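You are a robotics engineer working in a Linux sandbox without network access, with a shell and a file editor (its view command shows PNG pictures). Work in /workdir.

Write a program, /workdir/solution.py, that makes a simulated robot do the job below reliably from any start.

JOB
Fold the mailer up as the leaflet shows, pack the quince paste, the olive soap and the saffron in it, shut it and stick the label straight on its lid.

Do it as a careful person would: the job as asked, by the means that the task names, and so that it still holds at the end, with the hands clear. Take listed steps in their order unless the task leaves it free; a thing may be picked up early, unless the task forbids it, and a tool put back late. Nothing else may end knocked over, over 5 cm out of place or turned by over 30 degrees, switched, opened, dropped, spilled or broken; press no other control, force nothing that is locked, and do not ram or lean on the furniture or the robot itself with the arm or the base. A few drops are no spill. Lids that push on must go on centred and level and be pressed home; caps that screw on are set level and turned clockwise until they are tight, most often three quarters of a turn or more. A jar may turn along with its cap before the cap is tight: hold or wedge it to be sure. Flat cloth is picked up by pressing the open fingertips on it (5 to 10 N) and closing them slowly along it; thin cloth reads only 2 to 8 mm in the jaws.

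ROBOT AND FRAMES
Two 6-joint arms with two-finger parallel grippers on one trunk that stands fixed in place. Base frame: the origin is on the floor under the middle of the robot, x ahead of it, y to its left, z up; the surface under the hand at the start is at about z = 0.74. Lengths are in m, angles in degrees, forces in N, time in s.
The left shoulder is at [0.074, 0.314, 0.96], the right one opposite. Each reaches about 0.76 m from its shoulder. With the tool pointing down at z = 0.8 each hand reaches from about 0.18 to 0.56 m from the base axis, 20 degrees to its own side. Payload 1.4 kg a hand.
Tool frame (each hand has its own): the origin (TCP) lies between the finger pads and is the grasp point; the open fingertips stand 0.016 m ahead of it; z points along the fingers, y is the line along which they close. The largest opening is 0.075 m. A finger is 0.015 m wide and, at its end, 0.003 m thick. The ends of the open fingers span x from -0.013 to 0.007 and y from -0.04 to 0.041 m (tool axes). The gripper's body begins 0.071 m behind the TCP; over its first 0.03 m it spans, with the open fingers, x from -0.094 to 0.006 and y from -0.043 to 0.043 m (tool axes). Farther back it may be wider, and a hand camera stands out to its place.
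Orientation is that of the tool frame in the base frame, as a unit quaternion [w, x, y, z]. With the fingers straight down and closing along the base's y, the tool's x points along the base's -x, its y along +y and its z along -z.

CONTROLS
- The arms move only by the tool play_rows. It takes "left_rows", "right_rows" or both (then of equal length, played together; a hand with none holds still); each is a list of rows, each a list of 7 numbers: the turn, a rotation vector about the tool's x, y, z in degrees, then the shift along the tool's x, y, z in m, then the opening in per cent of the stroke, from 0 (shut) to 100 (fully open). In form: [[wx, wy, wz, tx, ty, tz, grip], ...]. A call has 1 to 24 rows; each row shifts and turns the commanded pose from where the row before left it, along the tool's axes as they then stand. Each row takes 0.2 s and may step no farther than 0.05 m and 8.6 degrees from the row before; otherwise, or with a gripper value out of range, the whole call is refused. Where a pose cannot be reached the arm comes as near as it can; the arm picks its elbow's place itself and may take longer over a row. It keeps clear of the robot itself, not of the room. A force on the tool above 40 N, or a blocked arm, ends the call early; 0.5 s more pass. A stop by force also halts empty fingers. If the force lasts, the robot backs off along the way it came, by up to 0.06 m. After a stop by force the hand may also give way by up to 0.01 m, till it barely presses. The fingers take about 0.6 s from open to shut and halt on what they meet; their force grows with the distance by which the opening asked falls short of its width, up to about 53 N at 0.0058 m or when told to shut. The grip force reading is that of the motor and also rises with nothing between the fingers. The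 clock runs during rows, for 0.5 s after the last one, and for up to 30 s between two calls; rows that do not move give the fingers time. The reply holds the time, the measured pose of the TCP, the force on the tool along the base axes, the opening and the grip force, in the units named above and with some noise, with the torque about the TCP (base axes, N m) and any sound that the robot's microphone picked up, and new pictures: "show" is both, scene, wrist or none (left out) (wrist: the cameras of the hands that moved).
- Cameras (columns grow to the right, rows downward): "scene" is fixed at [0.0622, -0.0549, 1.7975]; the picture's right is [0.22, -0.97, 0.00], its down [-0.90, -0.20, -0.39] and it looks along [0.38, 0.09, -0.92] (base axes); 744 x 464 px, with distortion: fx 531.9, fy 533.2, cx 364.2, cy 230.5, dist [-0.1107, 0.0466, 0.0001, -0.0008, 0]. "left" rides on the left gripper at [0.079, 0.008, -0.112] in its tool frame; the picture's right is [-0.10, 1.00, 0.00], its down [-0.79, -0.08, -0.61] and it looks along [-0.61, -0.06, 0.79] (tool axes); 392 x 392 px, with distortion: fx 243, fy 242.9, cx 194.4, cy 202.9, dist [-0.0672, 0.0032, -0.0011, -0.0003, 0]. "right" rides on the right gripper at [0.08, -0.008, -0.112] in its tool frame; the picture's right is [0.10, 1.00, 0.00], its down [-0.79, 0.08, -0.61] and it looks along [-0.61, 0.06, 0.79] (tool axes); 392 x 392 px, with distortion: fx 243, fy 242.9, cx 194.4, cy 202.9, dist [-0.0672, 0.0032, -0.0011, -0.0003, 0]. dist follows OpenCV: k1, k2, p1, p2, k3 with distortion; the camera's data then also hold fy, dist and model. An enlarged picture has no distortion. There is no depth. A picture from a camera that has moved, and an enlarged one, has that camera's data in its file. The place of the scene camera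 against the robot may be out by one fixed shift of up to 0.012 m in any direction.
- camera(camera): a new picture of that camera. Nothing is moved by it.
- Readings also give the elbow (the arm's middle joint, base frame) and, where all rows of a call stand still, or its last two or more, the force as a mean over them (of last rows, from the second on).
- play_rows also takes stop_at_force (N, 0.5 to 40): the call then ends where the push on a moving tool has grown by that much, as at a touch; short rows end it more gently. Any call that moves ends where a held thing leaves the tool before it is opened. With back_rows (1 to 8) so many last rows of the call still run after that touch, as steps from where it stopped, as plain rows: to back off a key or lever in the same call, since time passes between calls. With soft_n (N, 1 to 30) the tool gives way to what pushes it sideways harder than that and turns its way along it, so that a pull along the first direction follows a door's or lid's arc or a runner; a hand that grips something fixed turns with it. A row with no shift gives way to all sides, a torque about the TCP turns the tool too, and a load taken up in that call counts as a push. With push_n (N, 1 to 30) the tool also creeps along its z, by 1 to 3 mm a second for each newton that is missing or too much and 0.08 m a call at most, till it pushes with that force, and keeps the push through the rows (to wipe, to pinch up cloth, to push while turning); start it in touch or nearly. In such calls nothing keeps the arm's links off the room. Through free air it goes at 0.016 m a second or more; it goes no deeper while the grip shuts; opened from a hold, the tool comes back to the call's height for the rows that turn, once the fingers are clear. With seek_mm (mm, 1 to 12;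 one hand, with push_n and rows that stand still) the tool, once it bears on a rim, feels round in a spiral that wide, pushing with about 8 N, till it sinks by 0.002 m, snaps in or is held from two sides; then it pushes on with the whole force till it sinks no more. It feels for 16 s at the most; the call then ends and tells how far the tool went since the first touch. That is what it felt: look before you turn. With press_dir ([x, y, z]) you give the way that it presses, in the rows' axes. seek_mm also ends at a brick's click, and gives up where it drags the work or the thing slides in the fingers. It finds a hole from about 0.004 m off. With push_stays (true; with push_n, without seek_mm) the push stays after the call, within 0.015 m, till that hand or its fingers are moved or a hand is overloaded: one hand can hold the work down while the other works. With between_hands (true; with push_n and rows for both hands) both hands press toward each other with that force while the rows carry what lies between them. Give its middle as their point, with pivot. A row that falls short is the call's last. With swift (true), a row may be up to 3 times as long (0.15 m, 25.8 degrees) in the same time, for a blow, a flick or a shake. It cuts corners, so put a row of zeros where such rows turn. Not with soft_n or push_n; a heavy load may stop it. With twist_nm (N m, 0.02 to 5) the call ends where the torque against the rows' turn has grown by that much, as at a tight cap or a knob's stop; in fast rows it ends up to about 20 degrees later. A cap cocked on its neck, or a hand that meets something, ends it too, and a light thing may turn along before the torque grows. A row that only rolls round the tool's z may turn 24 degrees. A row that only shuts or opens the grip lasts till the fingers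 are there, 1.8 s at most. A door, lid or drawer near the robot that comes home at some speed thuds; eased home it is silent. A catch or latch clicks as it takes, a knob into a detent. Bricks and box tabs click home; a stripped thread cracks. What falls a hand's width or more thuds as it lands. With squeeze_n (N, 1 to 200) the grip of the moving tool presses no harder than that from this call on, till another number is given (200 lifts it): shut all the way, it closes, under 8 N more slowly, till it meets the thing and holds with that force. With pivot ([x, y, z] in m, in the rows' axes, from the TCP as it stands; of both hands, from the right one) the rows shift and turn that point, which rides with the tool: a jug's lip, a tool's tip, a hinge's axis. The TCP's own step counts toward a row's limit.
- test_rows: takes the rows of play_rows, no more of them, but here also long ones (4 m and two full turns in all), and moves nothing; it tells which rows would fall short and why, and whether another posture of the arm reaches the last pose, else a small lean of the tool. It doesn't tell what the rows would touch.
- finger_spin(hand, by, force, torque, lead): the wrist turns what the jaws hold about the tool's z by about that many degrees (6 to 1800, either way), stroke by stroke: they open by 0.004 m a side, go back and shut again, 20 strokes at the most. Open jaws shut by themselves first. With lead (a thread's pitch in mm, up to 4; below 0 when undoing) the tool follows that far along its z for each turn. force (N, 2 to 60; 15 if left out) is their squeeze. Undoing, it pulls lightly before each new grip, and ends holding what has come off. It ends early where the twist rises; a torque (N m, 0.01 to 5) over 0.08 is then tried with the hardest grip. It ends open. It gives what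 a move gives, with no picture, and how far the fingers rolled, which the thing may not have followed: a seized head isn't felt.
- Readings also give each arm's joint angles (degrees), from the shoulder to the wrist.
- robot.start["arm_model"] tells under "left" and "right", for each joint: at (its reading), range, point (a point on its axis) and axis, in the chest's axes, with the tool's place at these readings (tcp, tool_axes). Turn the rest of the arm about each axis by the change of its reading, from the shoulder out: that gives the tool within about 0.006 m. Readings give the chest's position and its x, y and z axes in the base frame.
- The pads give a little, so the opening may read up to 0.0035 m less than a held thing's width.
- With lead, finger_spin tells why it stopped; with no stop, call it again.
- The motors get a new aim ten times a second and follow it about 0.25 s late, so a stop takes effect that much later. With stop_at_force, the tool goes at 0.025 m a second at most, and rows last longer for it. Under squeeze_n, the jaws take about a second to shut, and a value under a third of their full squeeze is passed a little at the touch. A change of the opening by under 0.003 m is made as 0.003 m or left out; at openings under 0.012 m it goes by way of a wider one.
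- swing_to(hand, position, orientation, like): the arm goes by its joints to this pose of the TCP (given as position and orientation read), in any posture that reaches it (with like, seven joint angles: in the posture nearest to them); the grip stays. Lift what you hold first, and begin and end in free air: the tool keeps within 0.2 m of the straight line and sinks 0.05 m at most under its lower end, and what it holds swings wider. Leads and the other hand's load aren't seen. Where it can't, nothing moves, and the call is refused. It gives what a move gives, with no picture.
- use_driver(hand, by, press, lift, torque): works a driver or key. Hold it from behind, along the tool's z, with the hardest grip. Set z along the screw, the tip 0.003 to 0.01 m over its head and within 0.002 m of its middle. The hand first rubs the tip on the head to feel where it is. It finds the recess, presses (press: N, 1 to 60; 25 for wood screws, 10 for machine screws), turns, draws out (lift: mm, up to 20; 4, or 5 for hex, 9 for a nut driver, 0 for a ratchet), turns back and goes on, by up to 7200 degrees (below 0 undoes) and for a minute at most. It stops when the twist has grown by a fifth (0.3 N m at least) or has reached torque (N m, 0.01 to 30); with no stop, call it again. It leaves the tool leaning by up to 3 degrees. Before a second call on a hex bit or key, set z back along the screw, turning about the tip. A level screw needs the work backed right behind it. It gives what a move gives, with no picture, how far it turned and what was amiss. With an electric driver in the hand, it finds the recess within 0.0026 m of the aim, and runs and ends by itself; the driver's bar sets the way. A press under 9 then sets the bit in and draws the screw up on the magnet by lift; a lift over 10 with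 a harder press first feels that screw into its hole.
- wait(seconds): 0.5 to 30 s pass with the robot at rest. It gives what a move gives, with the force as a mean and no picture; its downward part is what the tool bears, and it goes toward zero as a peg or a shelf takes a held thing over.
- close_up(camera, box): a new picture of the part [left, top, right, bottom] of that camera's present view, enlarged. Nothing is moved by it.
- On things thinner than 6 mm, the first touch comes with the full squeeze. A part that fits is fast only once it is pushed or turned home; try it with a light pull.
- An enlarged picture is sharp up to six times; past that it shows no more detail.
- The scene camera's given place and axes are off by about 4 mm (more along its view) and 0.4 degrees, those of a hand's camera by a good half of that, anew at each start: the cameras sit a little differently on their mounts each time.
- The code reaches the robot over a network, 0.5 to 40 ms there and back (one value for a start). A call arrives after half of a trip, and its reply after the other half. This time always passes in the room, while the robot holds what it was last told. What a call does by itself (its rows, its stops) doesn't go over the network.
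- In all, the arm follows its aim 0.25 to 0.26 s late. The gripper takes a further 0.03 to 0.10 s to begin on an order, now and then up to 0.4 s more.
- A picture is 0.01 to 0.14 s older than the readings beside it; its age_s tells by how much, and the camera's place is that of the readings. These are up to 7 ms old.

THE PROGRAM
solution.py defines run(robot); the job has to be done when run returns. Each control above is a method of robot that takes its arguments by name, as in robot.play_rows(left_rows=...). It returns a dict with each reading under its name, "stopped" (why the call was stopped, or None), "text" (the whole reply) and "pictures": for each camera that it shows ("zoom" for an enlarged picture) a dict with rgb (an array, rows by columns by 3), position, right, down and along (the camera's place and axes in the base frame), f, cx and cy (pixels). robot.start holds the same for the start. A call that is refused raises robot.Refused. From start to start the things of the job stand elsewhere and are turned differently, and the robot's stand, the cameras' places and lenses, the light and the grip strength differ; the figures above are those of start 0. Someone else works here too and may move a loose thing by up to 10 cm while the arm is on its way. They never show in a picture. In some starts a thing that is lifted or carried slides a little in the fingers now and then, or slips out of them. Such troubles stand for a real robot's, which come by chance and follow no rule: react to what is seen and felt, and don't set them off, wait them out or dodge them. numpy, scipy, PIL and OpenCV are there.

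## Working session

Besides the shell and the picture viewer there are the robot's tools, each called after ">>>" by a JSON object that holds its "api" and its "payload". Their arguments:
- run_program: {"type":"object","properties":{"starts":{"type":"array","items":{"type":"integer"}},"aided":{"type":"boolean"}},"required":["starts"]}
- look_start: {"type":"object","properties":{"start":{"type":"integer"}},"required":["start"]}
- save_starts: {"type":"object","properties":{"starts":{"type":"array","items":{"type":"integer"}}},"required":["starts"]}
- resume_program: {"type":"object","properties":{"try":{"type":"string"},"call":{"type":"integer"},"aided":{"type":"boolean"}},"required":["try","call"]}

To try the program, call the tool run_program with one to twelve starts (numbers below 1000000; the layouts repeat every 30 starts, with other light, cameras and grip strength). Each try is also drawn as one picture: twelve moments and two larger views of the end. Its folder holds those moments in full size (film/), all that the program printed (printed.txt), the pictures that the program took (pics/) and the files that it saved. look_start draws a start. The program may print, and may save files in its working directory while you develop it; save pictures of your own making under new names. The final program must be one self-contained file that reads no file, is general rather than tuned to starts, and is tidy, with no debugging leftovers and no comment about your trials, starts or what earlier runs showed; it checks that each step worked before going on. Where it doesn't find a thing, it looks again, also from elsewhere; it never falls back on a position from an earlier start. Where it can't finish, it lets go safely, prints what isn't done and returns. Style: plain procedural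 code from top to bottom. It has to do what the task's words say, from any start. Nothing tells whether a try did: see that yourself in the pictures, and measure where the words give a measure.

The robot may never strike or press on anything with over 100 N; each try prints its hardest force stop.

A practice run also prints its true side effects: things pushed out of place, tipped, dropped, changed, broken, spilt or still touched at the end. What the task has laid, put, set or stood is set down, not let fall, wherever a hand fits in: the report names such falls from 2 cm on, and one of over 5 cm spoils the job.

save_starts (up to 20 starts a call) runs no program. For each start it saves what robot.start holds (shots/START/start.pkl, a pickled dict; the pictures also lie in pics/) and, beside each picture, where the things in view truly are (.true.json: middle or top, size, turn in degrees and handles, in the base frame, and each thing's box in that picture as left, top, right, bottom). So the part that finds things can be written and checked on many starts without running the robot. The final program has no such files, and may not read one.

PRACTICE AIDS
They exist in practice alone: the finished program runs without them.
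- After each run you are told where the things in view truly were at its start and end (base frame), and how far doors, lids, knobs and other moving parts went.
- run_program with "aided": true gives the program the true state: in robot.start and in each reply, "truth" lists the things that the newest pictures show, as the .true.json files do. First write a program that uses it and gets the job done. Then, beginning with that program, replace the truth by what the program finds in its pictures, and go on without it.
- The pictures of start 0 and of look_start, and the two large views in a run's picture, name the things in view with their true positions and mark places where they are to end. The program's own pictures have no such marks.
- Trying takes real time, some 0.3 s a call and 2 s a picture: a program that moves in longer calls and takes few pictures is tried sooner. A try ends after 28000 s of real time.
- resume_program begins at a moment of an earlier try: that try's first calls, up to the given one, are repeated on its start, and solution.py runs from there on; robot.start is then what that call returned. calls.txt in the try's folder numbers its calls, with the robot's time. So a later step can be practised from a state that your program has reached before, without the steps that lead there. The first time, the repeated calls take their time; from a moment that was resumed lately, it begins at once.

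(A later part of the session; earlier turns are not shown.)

View /tmp/z.png

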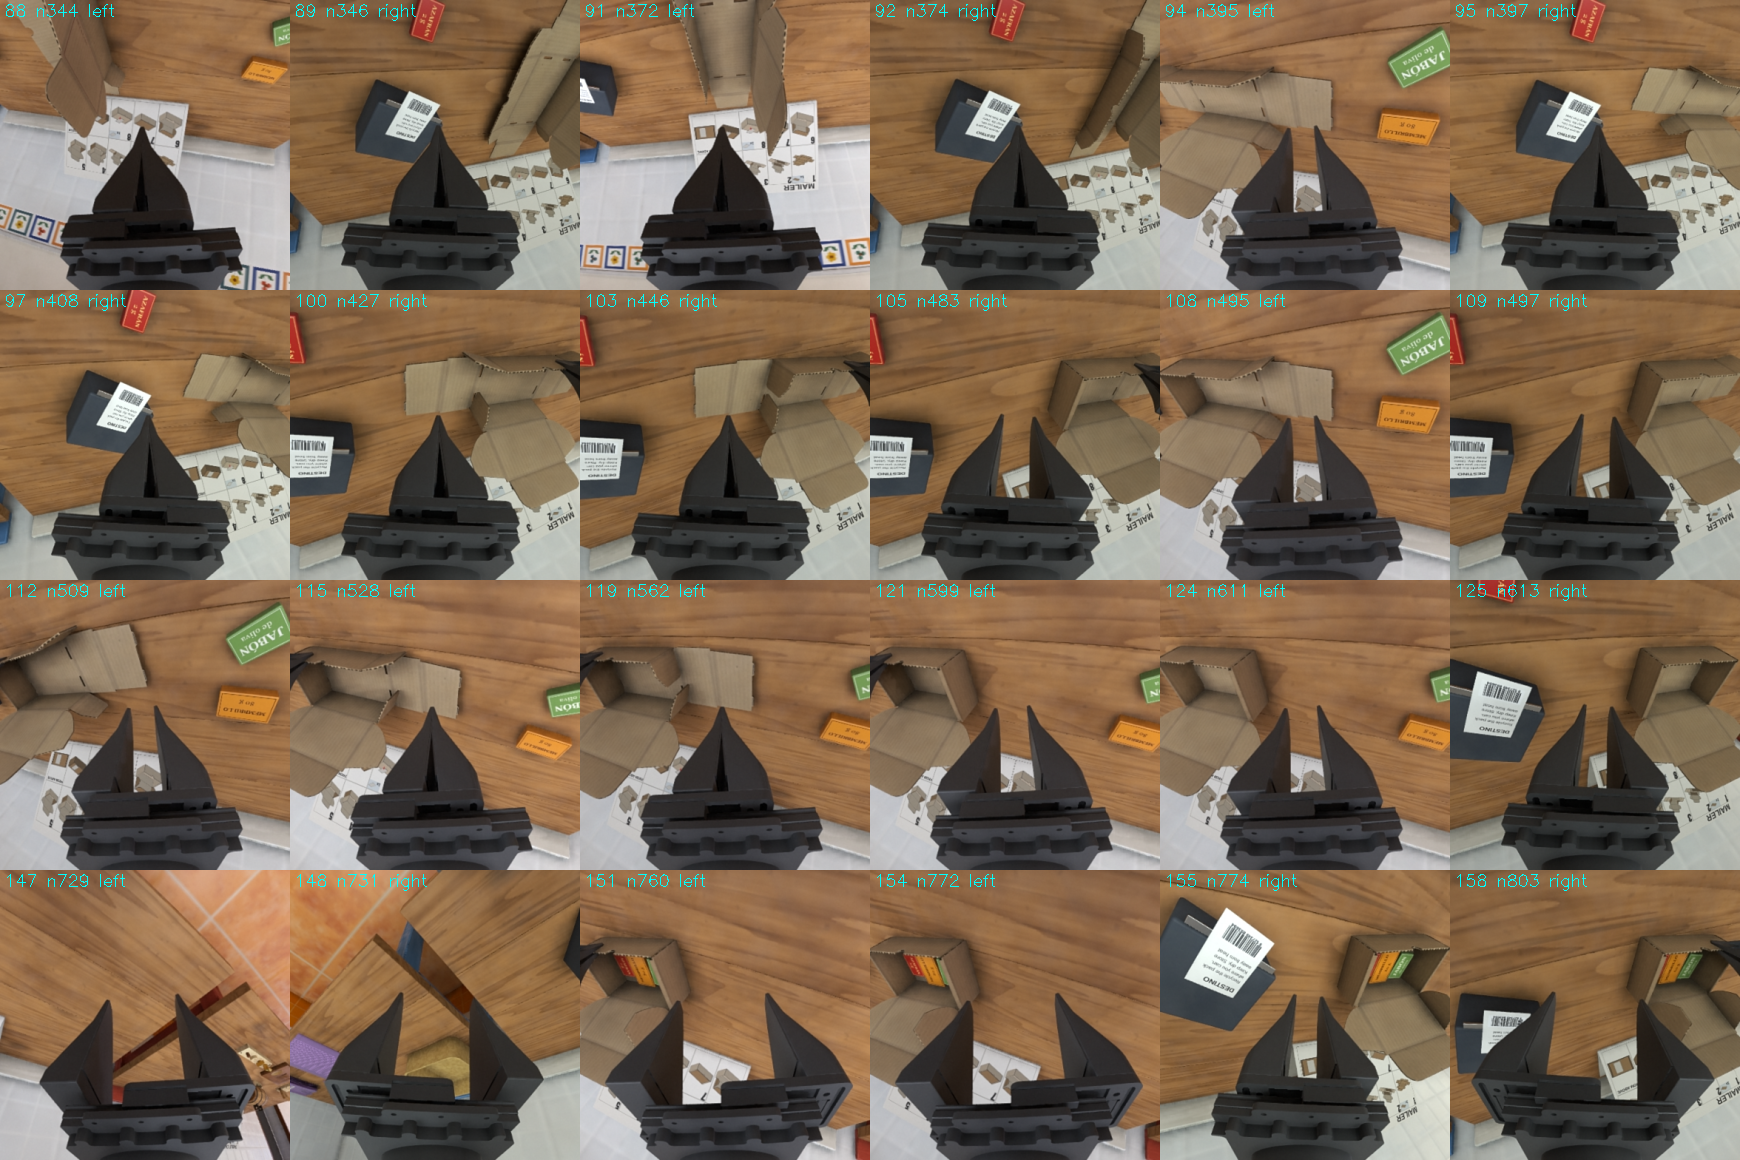

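```bash
cd /workdir && wc -l src/*.py dev2/*.py && cat src/1_geometry.py
```

```text
   204 src/1_geometry.py
   303 src/2_motion.py
   373 src/3_vision.py
     4 src/4_fit.py
   202 src/5_goods.py
   410 src/6_fold.py
   184 src/7_close.py
    31 src/8_run.py
    12 dev2/an.py
     9 dev2/build.py
    65 dev2/fake.py
   148 dev2/hooks.py
  1713 dev2/prog.py
    23 dev2/tv.py
  3681 total
"""Folds a card mailer, packs three cartons into it, shuts it and sticks a label on its lid.

Poses are 4x4 matrices in the base frame. A hand's pose is that of its fingers' ends, with the tool's axes.
The mailer's frame lies in the middle of its floor: X to its right, Y towards its lid, Z up.
"""
import itertools
import re

import cv2
import numpy as np
from scipy.optimize import least_squares
from scipy.spatial.transform import Rotation

TABLE = 0.74
CARD = 0.003
STROKE = 0.075
HANDS = ("left", "right")
OTHER = {"left": "right", "right": "left"}
SIGN = {"left": -1, "right": 1}
X, Y, UP = np.eye(3)
S = {}


class Trouble(Exception):
    """A step did not go as it should."""


class Slip(Trouble):
    """What a hand carried has left it."""


def require(condition, complaint):
    if not condition:
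        raise Trouble(complaint)


# ---------------------------------------------------------------- geometry

def unit(v):
    return np.asarray(v, float) / (np.linalg.norm(v) + 1e-12)


def rot(axis, degrees):
    return cv2.Rodrigues(unit(axis) * np.radians(degrees))[0]


def rotvec(R):
    return np.degrees(Rotation.from_matrix(R).as_rotvec())


def cos_sin(degrees):
    return np.cos(np.radians(degrees)), np.sin(np.radians(degrees))


def frame(R, p):
    T = np.eye(4)
    T[:3, :3], T[:3, 3] = R, p
    return T


def shift(p):
    return frame(np.eye(3), p)


def hinge(point, axis, degrees):
    R = rot(axis, degrees)
    return frame(R, point - R @ point)


def apply(T, points):
    return np.asarray(points, float) @ T[:3, :3].T + T[:3, 3]


def level(x, y, yaw, z=TABLE + CARD / 2):
    return frame(rot(UP, yaw), [x, y, z])


def yaw_of(T):
    return np.degrees(np.arctan2(T[1, 0], T[0, 0]))


def apart(a, b):
    """Distance and angle between two poses."""
    return np.linalg.norm(b[:3, 3] - a[:3, 3]), np.linalg.norm(rotvec(a[:3, :3].T @ b[:3, :3]))


def between(a, b, n):
    turn = rotvec(a[:3, :3].T @ b[:3, :3])
    return [frame(a[:3, :3] @ rot(turn, t * np.linalg.norm(turn)), a[:3, 3] + t * (b[:3, 3] - a[:3, 3]))
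            for t in np.arange(1, n + 1) / n]


def raised(T, height):
    return shift(height * UP) @ T


def backed(T, distance):
    return T @ shift([0, 0, -distance])


def tool_axes(pointing, camera):
    """Tool axes with the fingers along `pointing` and the camera's side towards `camera`."""
    z = unit(pointing)
    x = unit(camera - z * (z @ camera))
    return np.column_stack([x, np.cross(z, x), z])


def corners(size):
    """Corners of a block that stands on the origin."""
    return np.array(list(itertools.product((-0.5, 0.5), (-0.5, 0.5), (0, 1)))) * size


def distance_to(T, size, points):
    """How near the points come to a block that stands at T."""
    local = apply(np.linalg.inv(T), points) - size[2] / 2 * UP
    return np.linalg.norm(np.maximum(np.abs(local) - np.divide(size, 2), 0), axis=-1).min()


def rim(T, size):
    """Points round the foot of a block that stands at T."""
    return apply(T, border(corners(size)[[0, 4, 6, 2], :2], 0.01)[0])


# ---------------------------------------------------------------- the things

SIZES = {"olive soap": (0.06, 0.04, 0.018), "quince paste": (0.075, 0.048, 0.018), "saffron": (0.052, 0.036, 0.017),
         "label": (0.056, 0.084, 0.0002), "feeder": (0.12, 0.118, 0.076)}
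CARTONS = ("olive soap", "quince paste", "saffron")


def mailer_panels():
    """For each panel its parent, a point on its crease, the crease's axis and its outline in the flat blank."""
    def mirrored(half):
        return half + [(-x, y) for x, y in half[::-1]]
    panels = {
        "base": (None, None, None, mirrored([(.0932, -.054), (.0932, .054)])),
        "front": ("base", -.054 * Y, -X,
                  mirrored([(.004, -.1085), (.009, -.1122), (.0107, -.1183), (.09, -.1183), (.09, -.054)])),
        "back": ("base", .054 * Y, X, mirrored([(.09, .054), (.09, .119)])),
        "lid": ("back", .119 * Y, X, mirrored([(.0824, .119), (.0824, .2237)])),
        "tuck": ("lid", .2237 * Y, X,
                 mirrored([(.0772, .2237), (.0772, .2605), (.074, .2716), (.0658, .2795), (.0547, .2826)]))}
    ear = [(.09, .0575), (.135, .0575), (.139, .0614), (.139, .1013), (.1144, .1155), (.09, .117)]
    wing = [(.0824, .1215), (.0946, .1234), (.107, .13), (.119, .141), (.129, .153), (.1377, .1657), (.1377, .1973),
            (.0824, .2167)]
    outer = [(.0932, -.054), (.0985, -.0555), (.158, -.0555), (.158, .0555), (.0985, .0555), (.0932, .054)]
    top = [(.158, -.0515), (.1652, -.0512), (.1652, .0512), (.158, .0515)]
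    inner = [(.1652, -.0512), (.227, -.048), (.227, .048), (.1652, .0512)]
    for side, s in SIGN.items():
        for name, parent, x, outline in (
                ("front ear", "front", .0897, [(x, -y) for x, y in ear[::-1]]), ("back ear", "back", .0897, ear),
                ("wing", "lid", .082, wing), ("outer", "base", .0932, outer), ("top", f"{side} outer", .1582, top),
                ("inner", f"{side} top", .1652, inner)):
            panels[f"{side} {name}"] = (parent, s * x * X, -s * Y, [(s * x, y) for x, y in outline[::s]])
    return panels


PANELS = mailer_panels()


def panel_frames(angles):
    """Where the flat blank's frame lies for each panel, in the mailer's frame, with the creases at these angles."""
    frames = {"base": np.eye(4)}
    for name, (parent, point, axis, _) in PANELS.items():
        if parent:
            frames[name] = frames[parent] @ hinge(point, axis, angles.get(name, 0.0))
    return frames


def border(outline, step):
    """Points along an outline, with their outward normals."""
    outline = np.c_[outline, np.zeros(len(outline))]
    points, normals = [], []
    for a, b in zip(outline, np.roll(outline, -1, 0)):
        n = max(1, round(np.linalg.norm(b - a) / step))
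        points += [a + t * (b - a) for t in (np.arange(n) + 0.5) / n]
        normals += [np.cross(unit(b - a), UP)] * n
    return np.array(points), np.array(normals)


def within(name, point):
    return cv2.pointPolygonTest(np.float32(PANELS[name][3]), (float(point[0]), float(point[1])), False) >= 0


def cut_edge():
    """Points on the upper side of the flat blank's cut edge, with their outward normals."""
    points, normals = map(np.vstack, zip(*(border(panel[3], 0.005) for panel in PANELS.values())))
    free = [not any(within(name, p + d * n) for name in PANELS for d in (0.001, 0.005)) for p, n in zip(points, normals)]
    return points[free] + CARD / 2 * UP, normals[free]


OUTLINE, OUTWARD = cut_edge()


def blank_mask(yaw, half, cell):
    """The flat blank on a square grid whose columns run along x and rows along y."""
    n = round(half / cell)
    mask = np.zeros((2 * n + 1, 2 * n + 1), np.uint8)
    for panel in PANELS.values():
        outline = np.array(panel[3]) @ rot(UP, yaw)[:2, :2].T / cell + n
        cv2.fillPoly(mask, [np.int32(np.round(outline * 16))], 1, shift=4)
    return mask
```

```bash
cd /workdir && cat src/2_motion.py
```

```text
# ---------------------------------------------------------------- the arms

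JOINTS = [0, 1, 3, 4, 5, 6]
TIP = shift([0, 0, 0.016])
SINK = -0.0015 * UP
STIFFNESS = np.radians([80.0, 80.0, 80.0, 10.0, 10.0, 10.0])  # of the servos, N m a degree
FLEX = np.array([0.05, 0.05, 0.06, 0.45, 0.9, 0.5])  # give behind the encoders, degrees a N m
LAG = np.array([0.25, 1.0, 0.55, 0.6, 0.5, 0.45])  # degrees that friction holds a joint back
SAG = np.array([0.0, 0.14, 0.08, 0.0, 0.0, 0.0])
MASSES = np.array([0, 1.3, 1.0, 0.4, 0.4, 0.7])
MOST_GIVE = 0.08
MOST_TRIM = 3.0
NO_FORCE = np.zeros(3)


def read_pose(hand):
    w, x, y, z = S["reply"][hand + "_orientation"]
    return frame(Rotation.from_quat([x, y, z, w]).as_matrix(), S["reply"][hand + "_position"])


def read_joints(hand):
    return np.array(S["reply"][hand + "_joint angles"])[JOINTS]


def opening(hand):
    return S["reply"][hand + "_opening"]


def begin(robot):
    """Sets up what is known of the arms. `errors` holds joint zeros, base shift and the camera's mount."""
    S.clear()
    S.update(robot=robot, reply=robot.start, M=np.eye(4), angles={}, things={}, held=None, load=None)
    S["scene"] = {**robot.start["pictures"]["scene"], "correction": np.eye(4)}
    chest = np.array(robot.start["chest position"])
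    for hand in HANDS:
        model = robot.start["arm_model"][hand]
        S[hand] = dict(
            zero=np.array(model["at"])[JOINTS], range=np.array(model["range"])[JOINTS].T,
            points=np.array(model["point"])[JOINTS] + chest, axes=np.array([unit(model["axis"][j]) for j in JOINTS]),
            tool=frame(Rotation.from_matrix(np.array(model["tool_axes"]).T).as_matrix(), model["tcp"] + chest),
            errors=np.zeros(15), contact=np.zeros(3), way=np.zeros(6), gap=STROKE, sightings=[])
        start_afresh(hand)


def start_afresh(hand):
    """Takes the measured pose for the commanded one."""
    S[hand].update(command=read_pose(hand), sent=read_joints(hand), push=NO_FORCE)
    S[hand]["aim"] = joints(hand)


def call(name, **arguments):
    try:
        reply = getattr(S["robot"], name)(**arguments)
    except S["robot"].Refused as refusal:
        raise Trouble(f"{name} was refused: {refusal}")
    if "left_position" in reply:
        S["reply"] = reply
    return reply


def chain(hand, q):
    """The TCP's pose, the joints' points and the joints' axes at the joint angles q."""
    arm, T, points, axes = S[hand], np.eye(4), [], []
    for point, axis, turn in zip(arm["points"], arm["axes"], q - arm["zero"]):
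        points.append(apply(T, point))
        axes.append(T[:3, :3] @ axis)
        T = T @ hinge(point, axis, turn)
    return T @ arm["tool"], np.array(points), np.array(axes)


def torques(hand, q, push, weight=0.0):
    """Joint torques from what the fingers push against and from the arm's weight."""
    T, points, axes = chain(hand, q)
    centres = np.array([points[0], points[1:3].mean(0), points[2:4].mean(0), *points[3:5], apply(T, [-0.03, 0, -0.1])])
    moments = np.cumsum((MASSES[:, None] * centres)[::-1], 0)[::-1] - np.cumsum(MASSES[::-1])[::-1, None] * points
    levers = apply(T @ TIP, S[hand]["contact"]) - points
    return (axes * (np.cross(moments, -9.8 * weight * UP) - np.cross(levers, push))).sum(1)


def joints(hand):
    """The joints' true angles."""
    q = read_joints(hand)
    return q + S[hand]["errors"][:6] + FLEX * torques(hand, q, S[hand]["push"], 1.0)


def tip_at(hand, q):
    return shift(S[hand]["errors"][6:9] + SINK) @ chain(hand, q)[0] @ TIP


def pose(hand):
    return tip_at(hand, joints(hand))


def aimed(hand):
    return tip_at(hand, S[hand]["aim"])


def limits(hand):
    """The joints' usable range, short of their stops and of a stretched elbow."""
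    low, high = S[hand]["range"] + S[hand]["errors"][:6]
    return low + [2, 2, 20, 2, 2, 2], high - 2


def solve_joints(hand, T, q):
    """Joint angles near q for the pose T and by how much they miss it; at a joint's limit the attitude gives way."""
    low, high = limits(hand)
    goal = shift(-S[hand]["errors"][6:9] - SINK) @ T
    for _ in range(50):
        now, points, axes = chain(hand, q)
        now = now @ TIP
        error = np.r_[goal[:3, 3] - now[:3, 3], np.radians(rotvec(goal[:3, :3] @ now[:3, :3].T))]
        J = np.vstack([np.cross(axes, now[:3, 3] - points).T, axes.T])
        step = np.linalg.lstsq(np.vstack([J, 0.01 * np.eye(6)]), np.r_[error, np.zeros(6)], rcond=None)[0]
        stuck = ((q <= low) & (step < 0)) | ((q >= high) & (step > 0))
        if stuck.any():
            weights = np.repeat([1, 0.02], 3)
            J = np.vstack([weights[:, None] * J * ~stuck, 0.002 * np.eye(6)])
            step = np.linalg.lstsq(J, np.r_[weights * error, np.zeros(6)], rcond=None)[0]
        if np.abs(step).max() < 1e-4:
            break
        q = np.clip(q + np.degrees(step) * min(1, 0.4 / np.abs(step).max()), low, high)
    return q, np.linalg.norm(error[:3]) / 0.003 + np.degrees(np.linalg.norm(error[3:])) / 10


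def best_joints(hand, T):
    """As solve_joints, in whichever posture reaches T; a miss under 1 is near enough."""
    tried = []
    for roll in (0, -80, 80):
        tried.append(solve_joints(hand, T, np.array([30.0 * SIGN[hand], 40, 85, 30, 90, roll])))
        if tried[-1][1] < 0.1:
            break
    return min(tried, key=lambda result: result[1])


def track(hand, way, step, turn):
    """Rows of (joints, force, gap) along straight lines through a pose, or a list of poses.

    A pose may come in a tuple with the force to push with there (in the mailer's frame) and the jaws' gap.
    """
    q, T, force, gap, rows = S[hand]["aim"], aimed(hand), S[hand]["push"], S[hand]["gap"], []
    for stop in way if isinstance(way, list) else [way]:
        goal, push, *wanted = stop if isinstance(stop, tuple) else (stop, NO_FORCE)
        push, wanted = S["M"][:3, :3] @ push, wanted[0] if wanted else gap
        distance, angle = apart(T, goal)
        n = int(np.ceil(max(distance / step, angle / turn, np.linalg.norm(push - force) / 7, 1e-6)))
        for t, P in zip(np.arange(1, n + 1) / n, between(T, goal, n)):
            q, miss = solve_joints(hand, P, q)
            require(miss < 1, f"the {hand} hand can't reach")
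            f = force + t * (push - force)
            give = apart(chain(hand, q - torques(hand, q, f) / STIFFNESS)[0], chain(hand, q)[0])[0]
            rows.append((q, f * min(1, MOST_GIVE / (give + 1e-9)), gap + t * (wanted - gap)))
        T, force, gap = goal, push, wanted
    return rows


def by_joints(hand, way):
    """Rows of (joints, force, gap) that turn all joints evenly from pose to pose."""
    start, rows = S[hand]["aim"], []
    for T in way if isinstance(way, list) else [way]:
        goal, miss = best_joints(hand, T)
        require(miss < 1, f"the {hand} hand can't reach")
        poses = [tip_at(hand, q) for q in np.linspace(start, goal, 9)]
        n = 8 * np.max([np.divide(apart(a, b), (0.04, 7.5)) for a, b in zip(poses, poses[1:])])
        n = int(max(n, np.abs(goal - start).max() / 8)) + 1
        rows += [(q, NO_FORCE, S[hand]["gap"]) for q in np.linspace(start, goal, n + 1)[1:]]
        start = goal
    return rows


def next_row(hand, q, force, gap):
    """The row that brings the soft arm to q while it pushes with that force."""
    arm = S[hand]
    sent = q - arm["errors"][:6] - FLEX * torques(hand, q, force, 1.0) - torques(hand, q, force) / STIFFNESS
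    arm["way"] = np.clip(arm["way"] + (sent - arm["sent"]) / 0.15, -1, 1)
    target = np.clip(sent - SAG + LAG * arm["way"], arm["range"][0] + 0.5, arm["range"][1] - 0.5)
    move = np.linalg.inv(arm["command"]) @ chain(hand, target)[0]
    turn, offset = rotvec(move[:3, :3]), move[:3, 3]
    turn, offset = unit(turn) * min(np.linalg.norm(turn), 8.5), unit(offset) * min(np.linalg.norm(offset), 0.049)
    arm.update(command=arm["command"] @ frame(rot(turn, np.linalg.norm(turn)), offset), aim=q, push=force, sent=sent,
               gap=gap)
    return [float(v) for v in (*turn, *offset, np.clip(100 * gap / STROKE, 0, 100))]


def missing_force(hand):
    """The further push that would bring the fingers to where they are aimed."""
    levers = np.array([torques(hand, S[hand]["aim"], direction) for direction in np.eye(3)])
    return np.linalg.solve(levers * np.radians(1 / STIFFNESS) @ levers.T, (aimed(hand) - pose(hand))[:3, 3])


def drive(paths, hold=0, feel=None, **options):
    """Plays the hands' rows together, the last of them `hold` more times, and returns what the robot said.

    The forces are eased where the robot would take them for a block or for a move against its own body.
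    The hand named by `feel` goes a few rows at a time and trims its force so as to stay on its way.
    """
    total, done, said, ease = max(map(len, paths.values())) + hold, 0, "", 1.0
    trim = dict.fromkeys(paths, NO_FORCE)
    while done < total:
        span, before = range(done, min(done + (3 if feel else 24), total)), {hand: dict(S[hand]) for hand in paths}
        rows = {hand + "_rows": [next_row(hand, q, ease * (force + trim[hand]), gap)
                                 for q, force, gap in (path[min(k, len(path) - 1)] for k in span)]
                for hand, path in paths.items()}
        verdict = call("test_rows", **rows)["text"]
        if "fall short" in verdict:
            for hand in paths:
                S[hand].update(before[hand])
            ease -= 0.15
            require(ease > 0.3, verdict)
            continue
        reply = call("play_rows", **rows, **options)
        said, stopped, done = said + reply["text"], reply["stopped"] or "", span.stop
        on_course = all(apart(pose(hand), aimed(hand))[0] < 0.02 for hand in paths)
        if "held thing" in stopped and S["load"] not in paths or "blocked" in stopped and on_course and ease > 0.6:
            done = span.start + int(re.search(r"row (\d+)", stopped).group(1)) - 1
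            if "blocked" in stopped:
                total, ease = total + 2, ease - 0.15
            for hand in paths:
                S[hand]["command"] = read_pose(hand)
        elif stopped or "out of reach" in reply["text"]:
            for hand in paths:
                start_afresh(hand)
            raise (Slip if "held thing" in stopped else Trouble)(stopped or "a move fell short")
        elif feel:
            wanted = trim[feel] + 0.7 * missing_force(feel)
            trim[feel] = unit(wanted) * min(np.linalg.norm(wanted), MOST_TRIM)
    return said


def allowed(hand, way, gap):
    """Whether the robot finds that the hand can go through these poses without meeting its body."""
    qs = [q - S[hand]["errors"][:6] for q, _, _ in by_joints(hand, way)]
    poses = [S[hand]["command"], *(chain(hand, q)[0] for q in qs[::-(len(qs) // 24 + 1)][::-1])]
    moves = [np.linalg.inv(a) @ b for a, b in zip(poses, poses[1:])]
    rows = [[float(v) for v in (*rotvec(move[:3, :3]), *move[:3, 3], 100 * gap / STROKE)] for move in moves]
    return "fall short" not in call("test_rows", **{hand + "_rows": rows})["text"]


def go(hand, way, other=None, gap=None, step=0.008, turn=5.0, **options):
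    """Moves a hand, and the other one along with it if it has a way too, in straight lines."""
    if gap is not None:
        S[hand]["gap"] = gap
    ways = {hand: way, OTHER[hand]: other}
    return drive({h: track(h, w, step, turn) for h, w in ways.items() if w is not None}, **options)


def fly(hand, way, other=None, gap=None, **options):
    """As go, but through free air and by the joints; a gap is for both hands."""
    ways = {h: w for h, w in ((hand, way), (OTHER[hand], other)) if w is not None}
    for h in ways if gap is not None else ():
        S[h]["gap"] = gap
    return drive({h: by_joints(h, w) for h, w in ways.items()}, **options)


def pause(seconds):
    call("wait", seconds=seconds)


def at(point, pointing, camera):
    """A hand's pose given in the mailer's frame."""
    return S["M"] @ frame(tool_axes(pointing, np.asarray(camera, float)), point)


def shifted(T, offset):
    return shift(S["M"][:3, :3] @ offset) @ T


def finger(T, x=0.0, y=0.0):
    """The hand's pose that puts the point (x, y) of the fingers' ends at T."""
    return T @ shift([-x, -y, 0])


def resting(T):
    """The hand's pose that puts the lowest corner of the shut fingers at T."""
    return finger(T, 0.006 if T[2, 0] < 0 else -0.008, -0.003 * np.sign(T[2, 1]))


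def turned(T, point, axis, degrees):
    """T turned about a line given in the mailer's frame."""
    return hinge(apply(S["M"], point), S["M"][:3, :3] @ axis, degrees) @ T


def fingertip(hand):
    """Where the hand touches, in the mailer's frame."""
    return apply(np.linalg.inv(S["M"]) @ pose(hand), S[hand]["contact"])


def shoulder(hand):
    return S[hand]["points"][0] * [1, 1, 0]


def nearer_hand(T):
    return "left" if T[1, 3] > 0.05 else "right"


def parked(hand):
    s = SIGN[hand]
    return frame(tool_axes([0.1, -0.15 * s, -1], np.array([-1, s, 0])), [0.22, -0.48 * s, 0.97])


def park():
    fly("left", parked("left"), parked("right"), gap=STROKE, hold=1)
```

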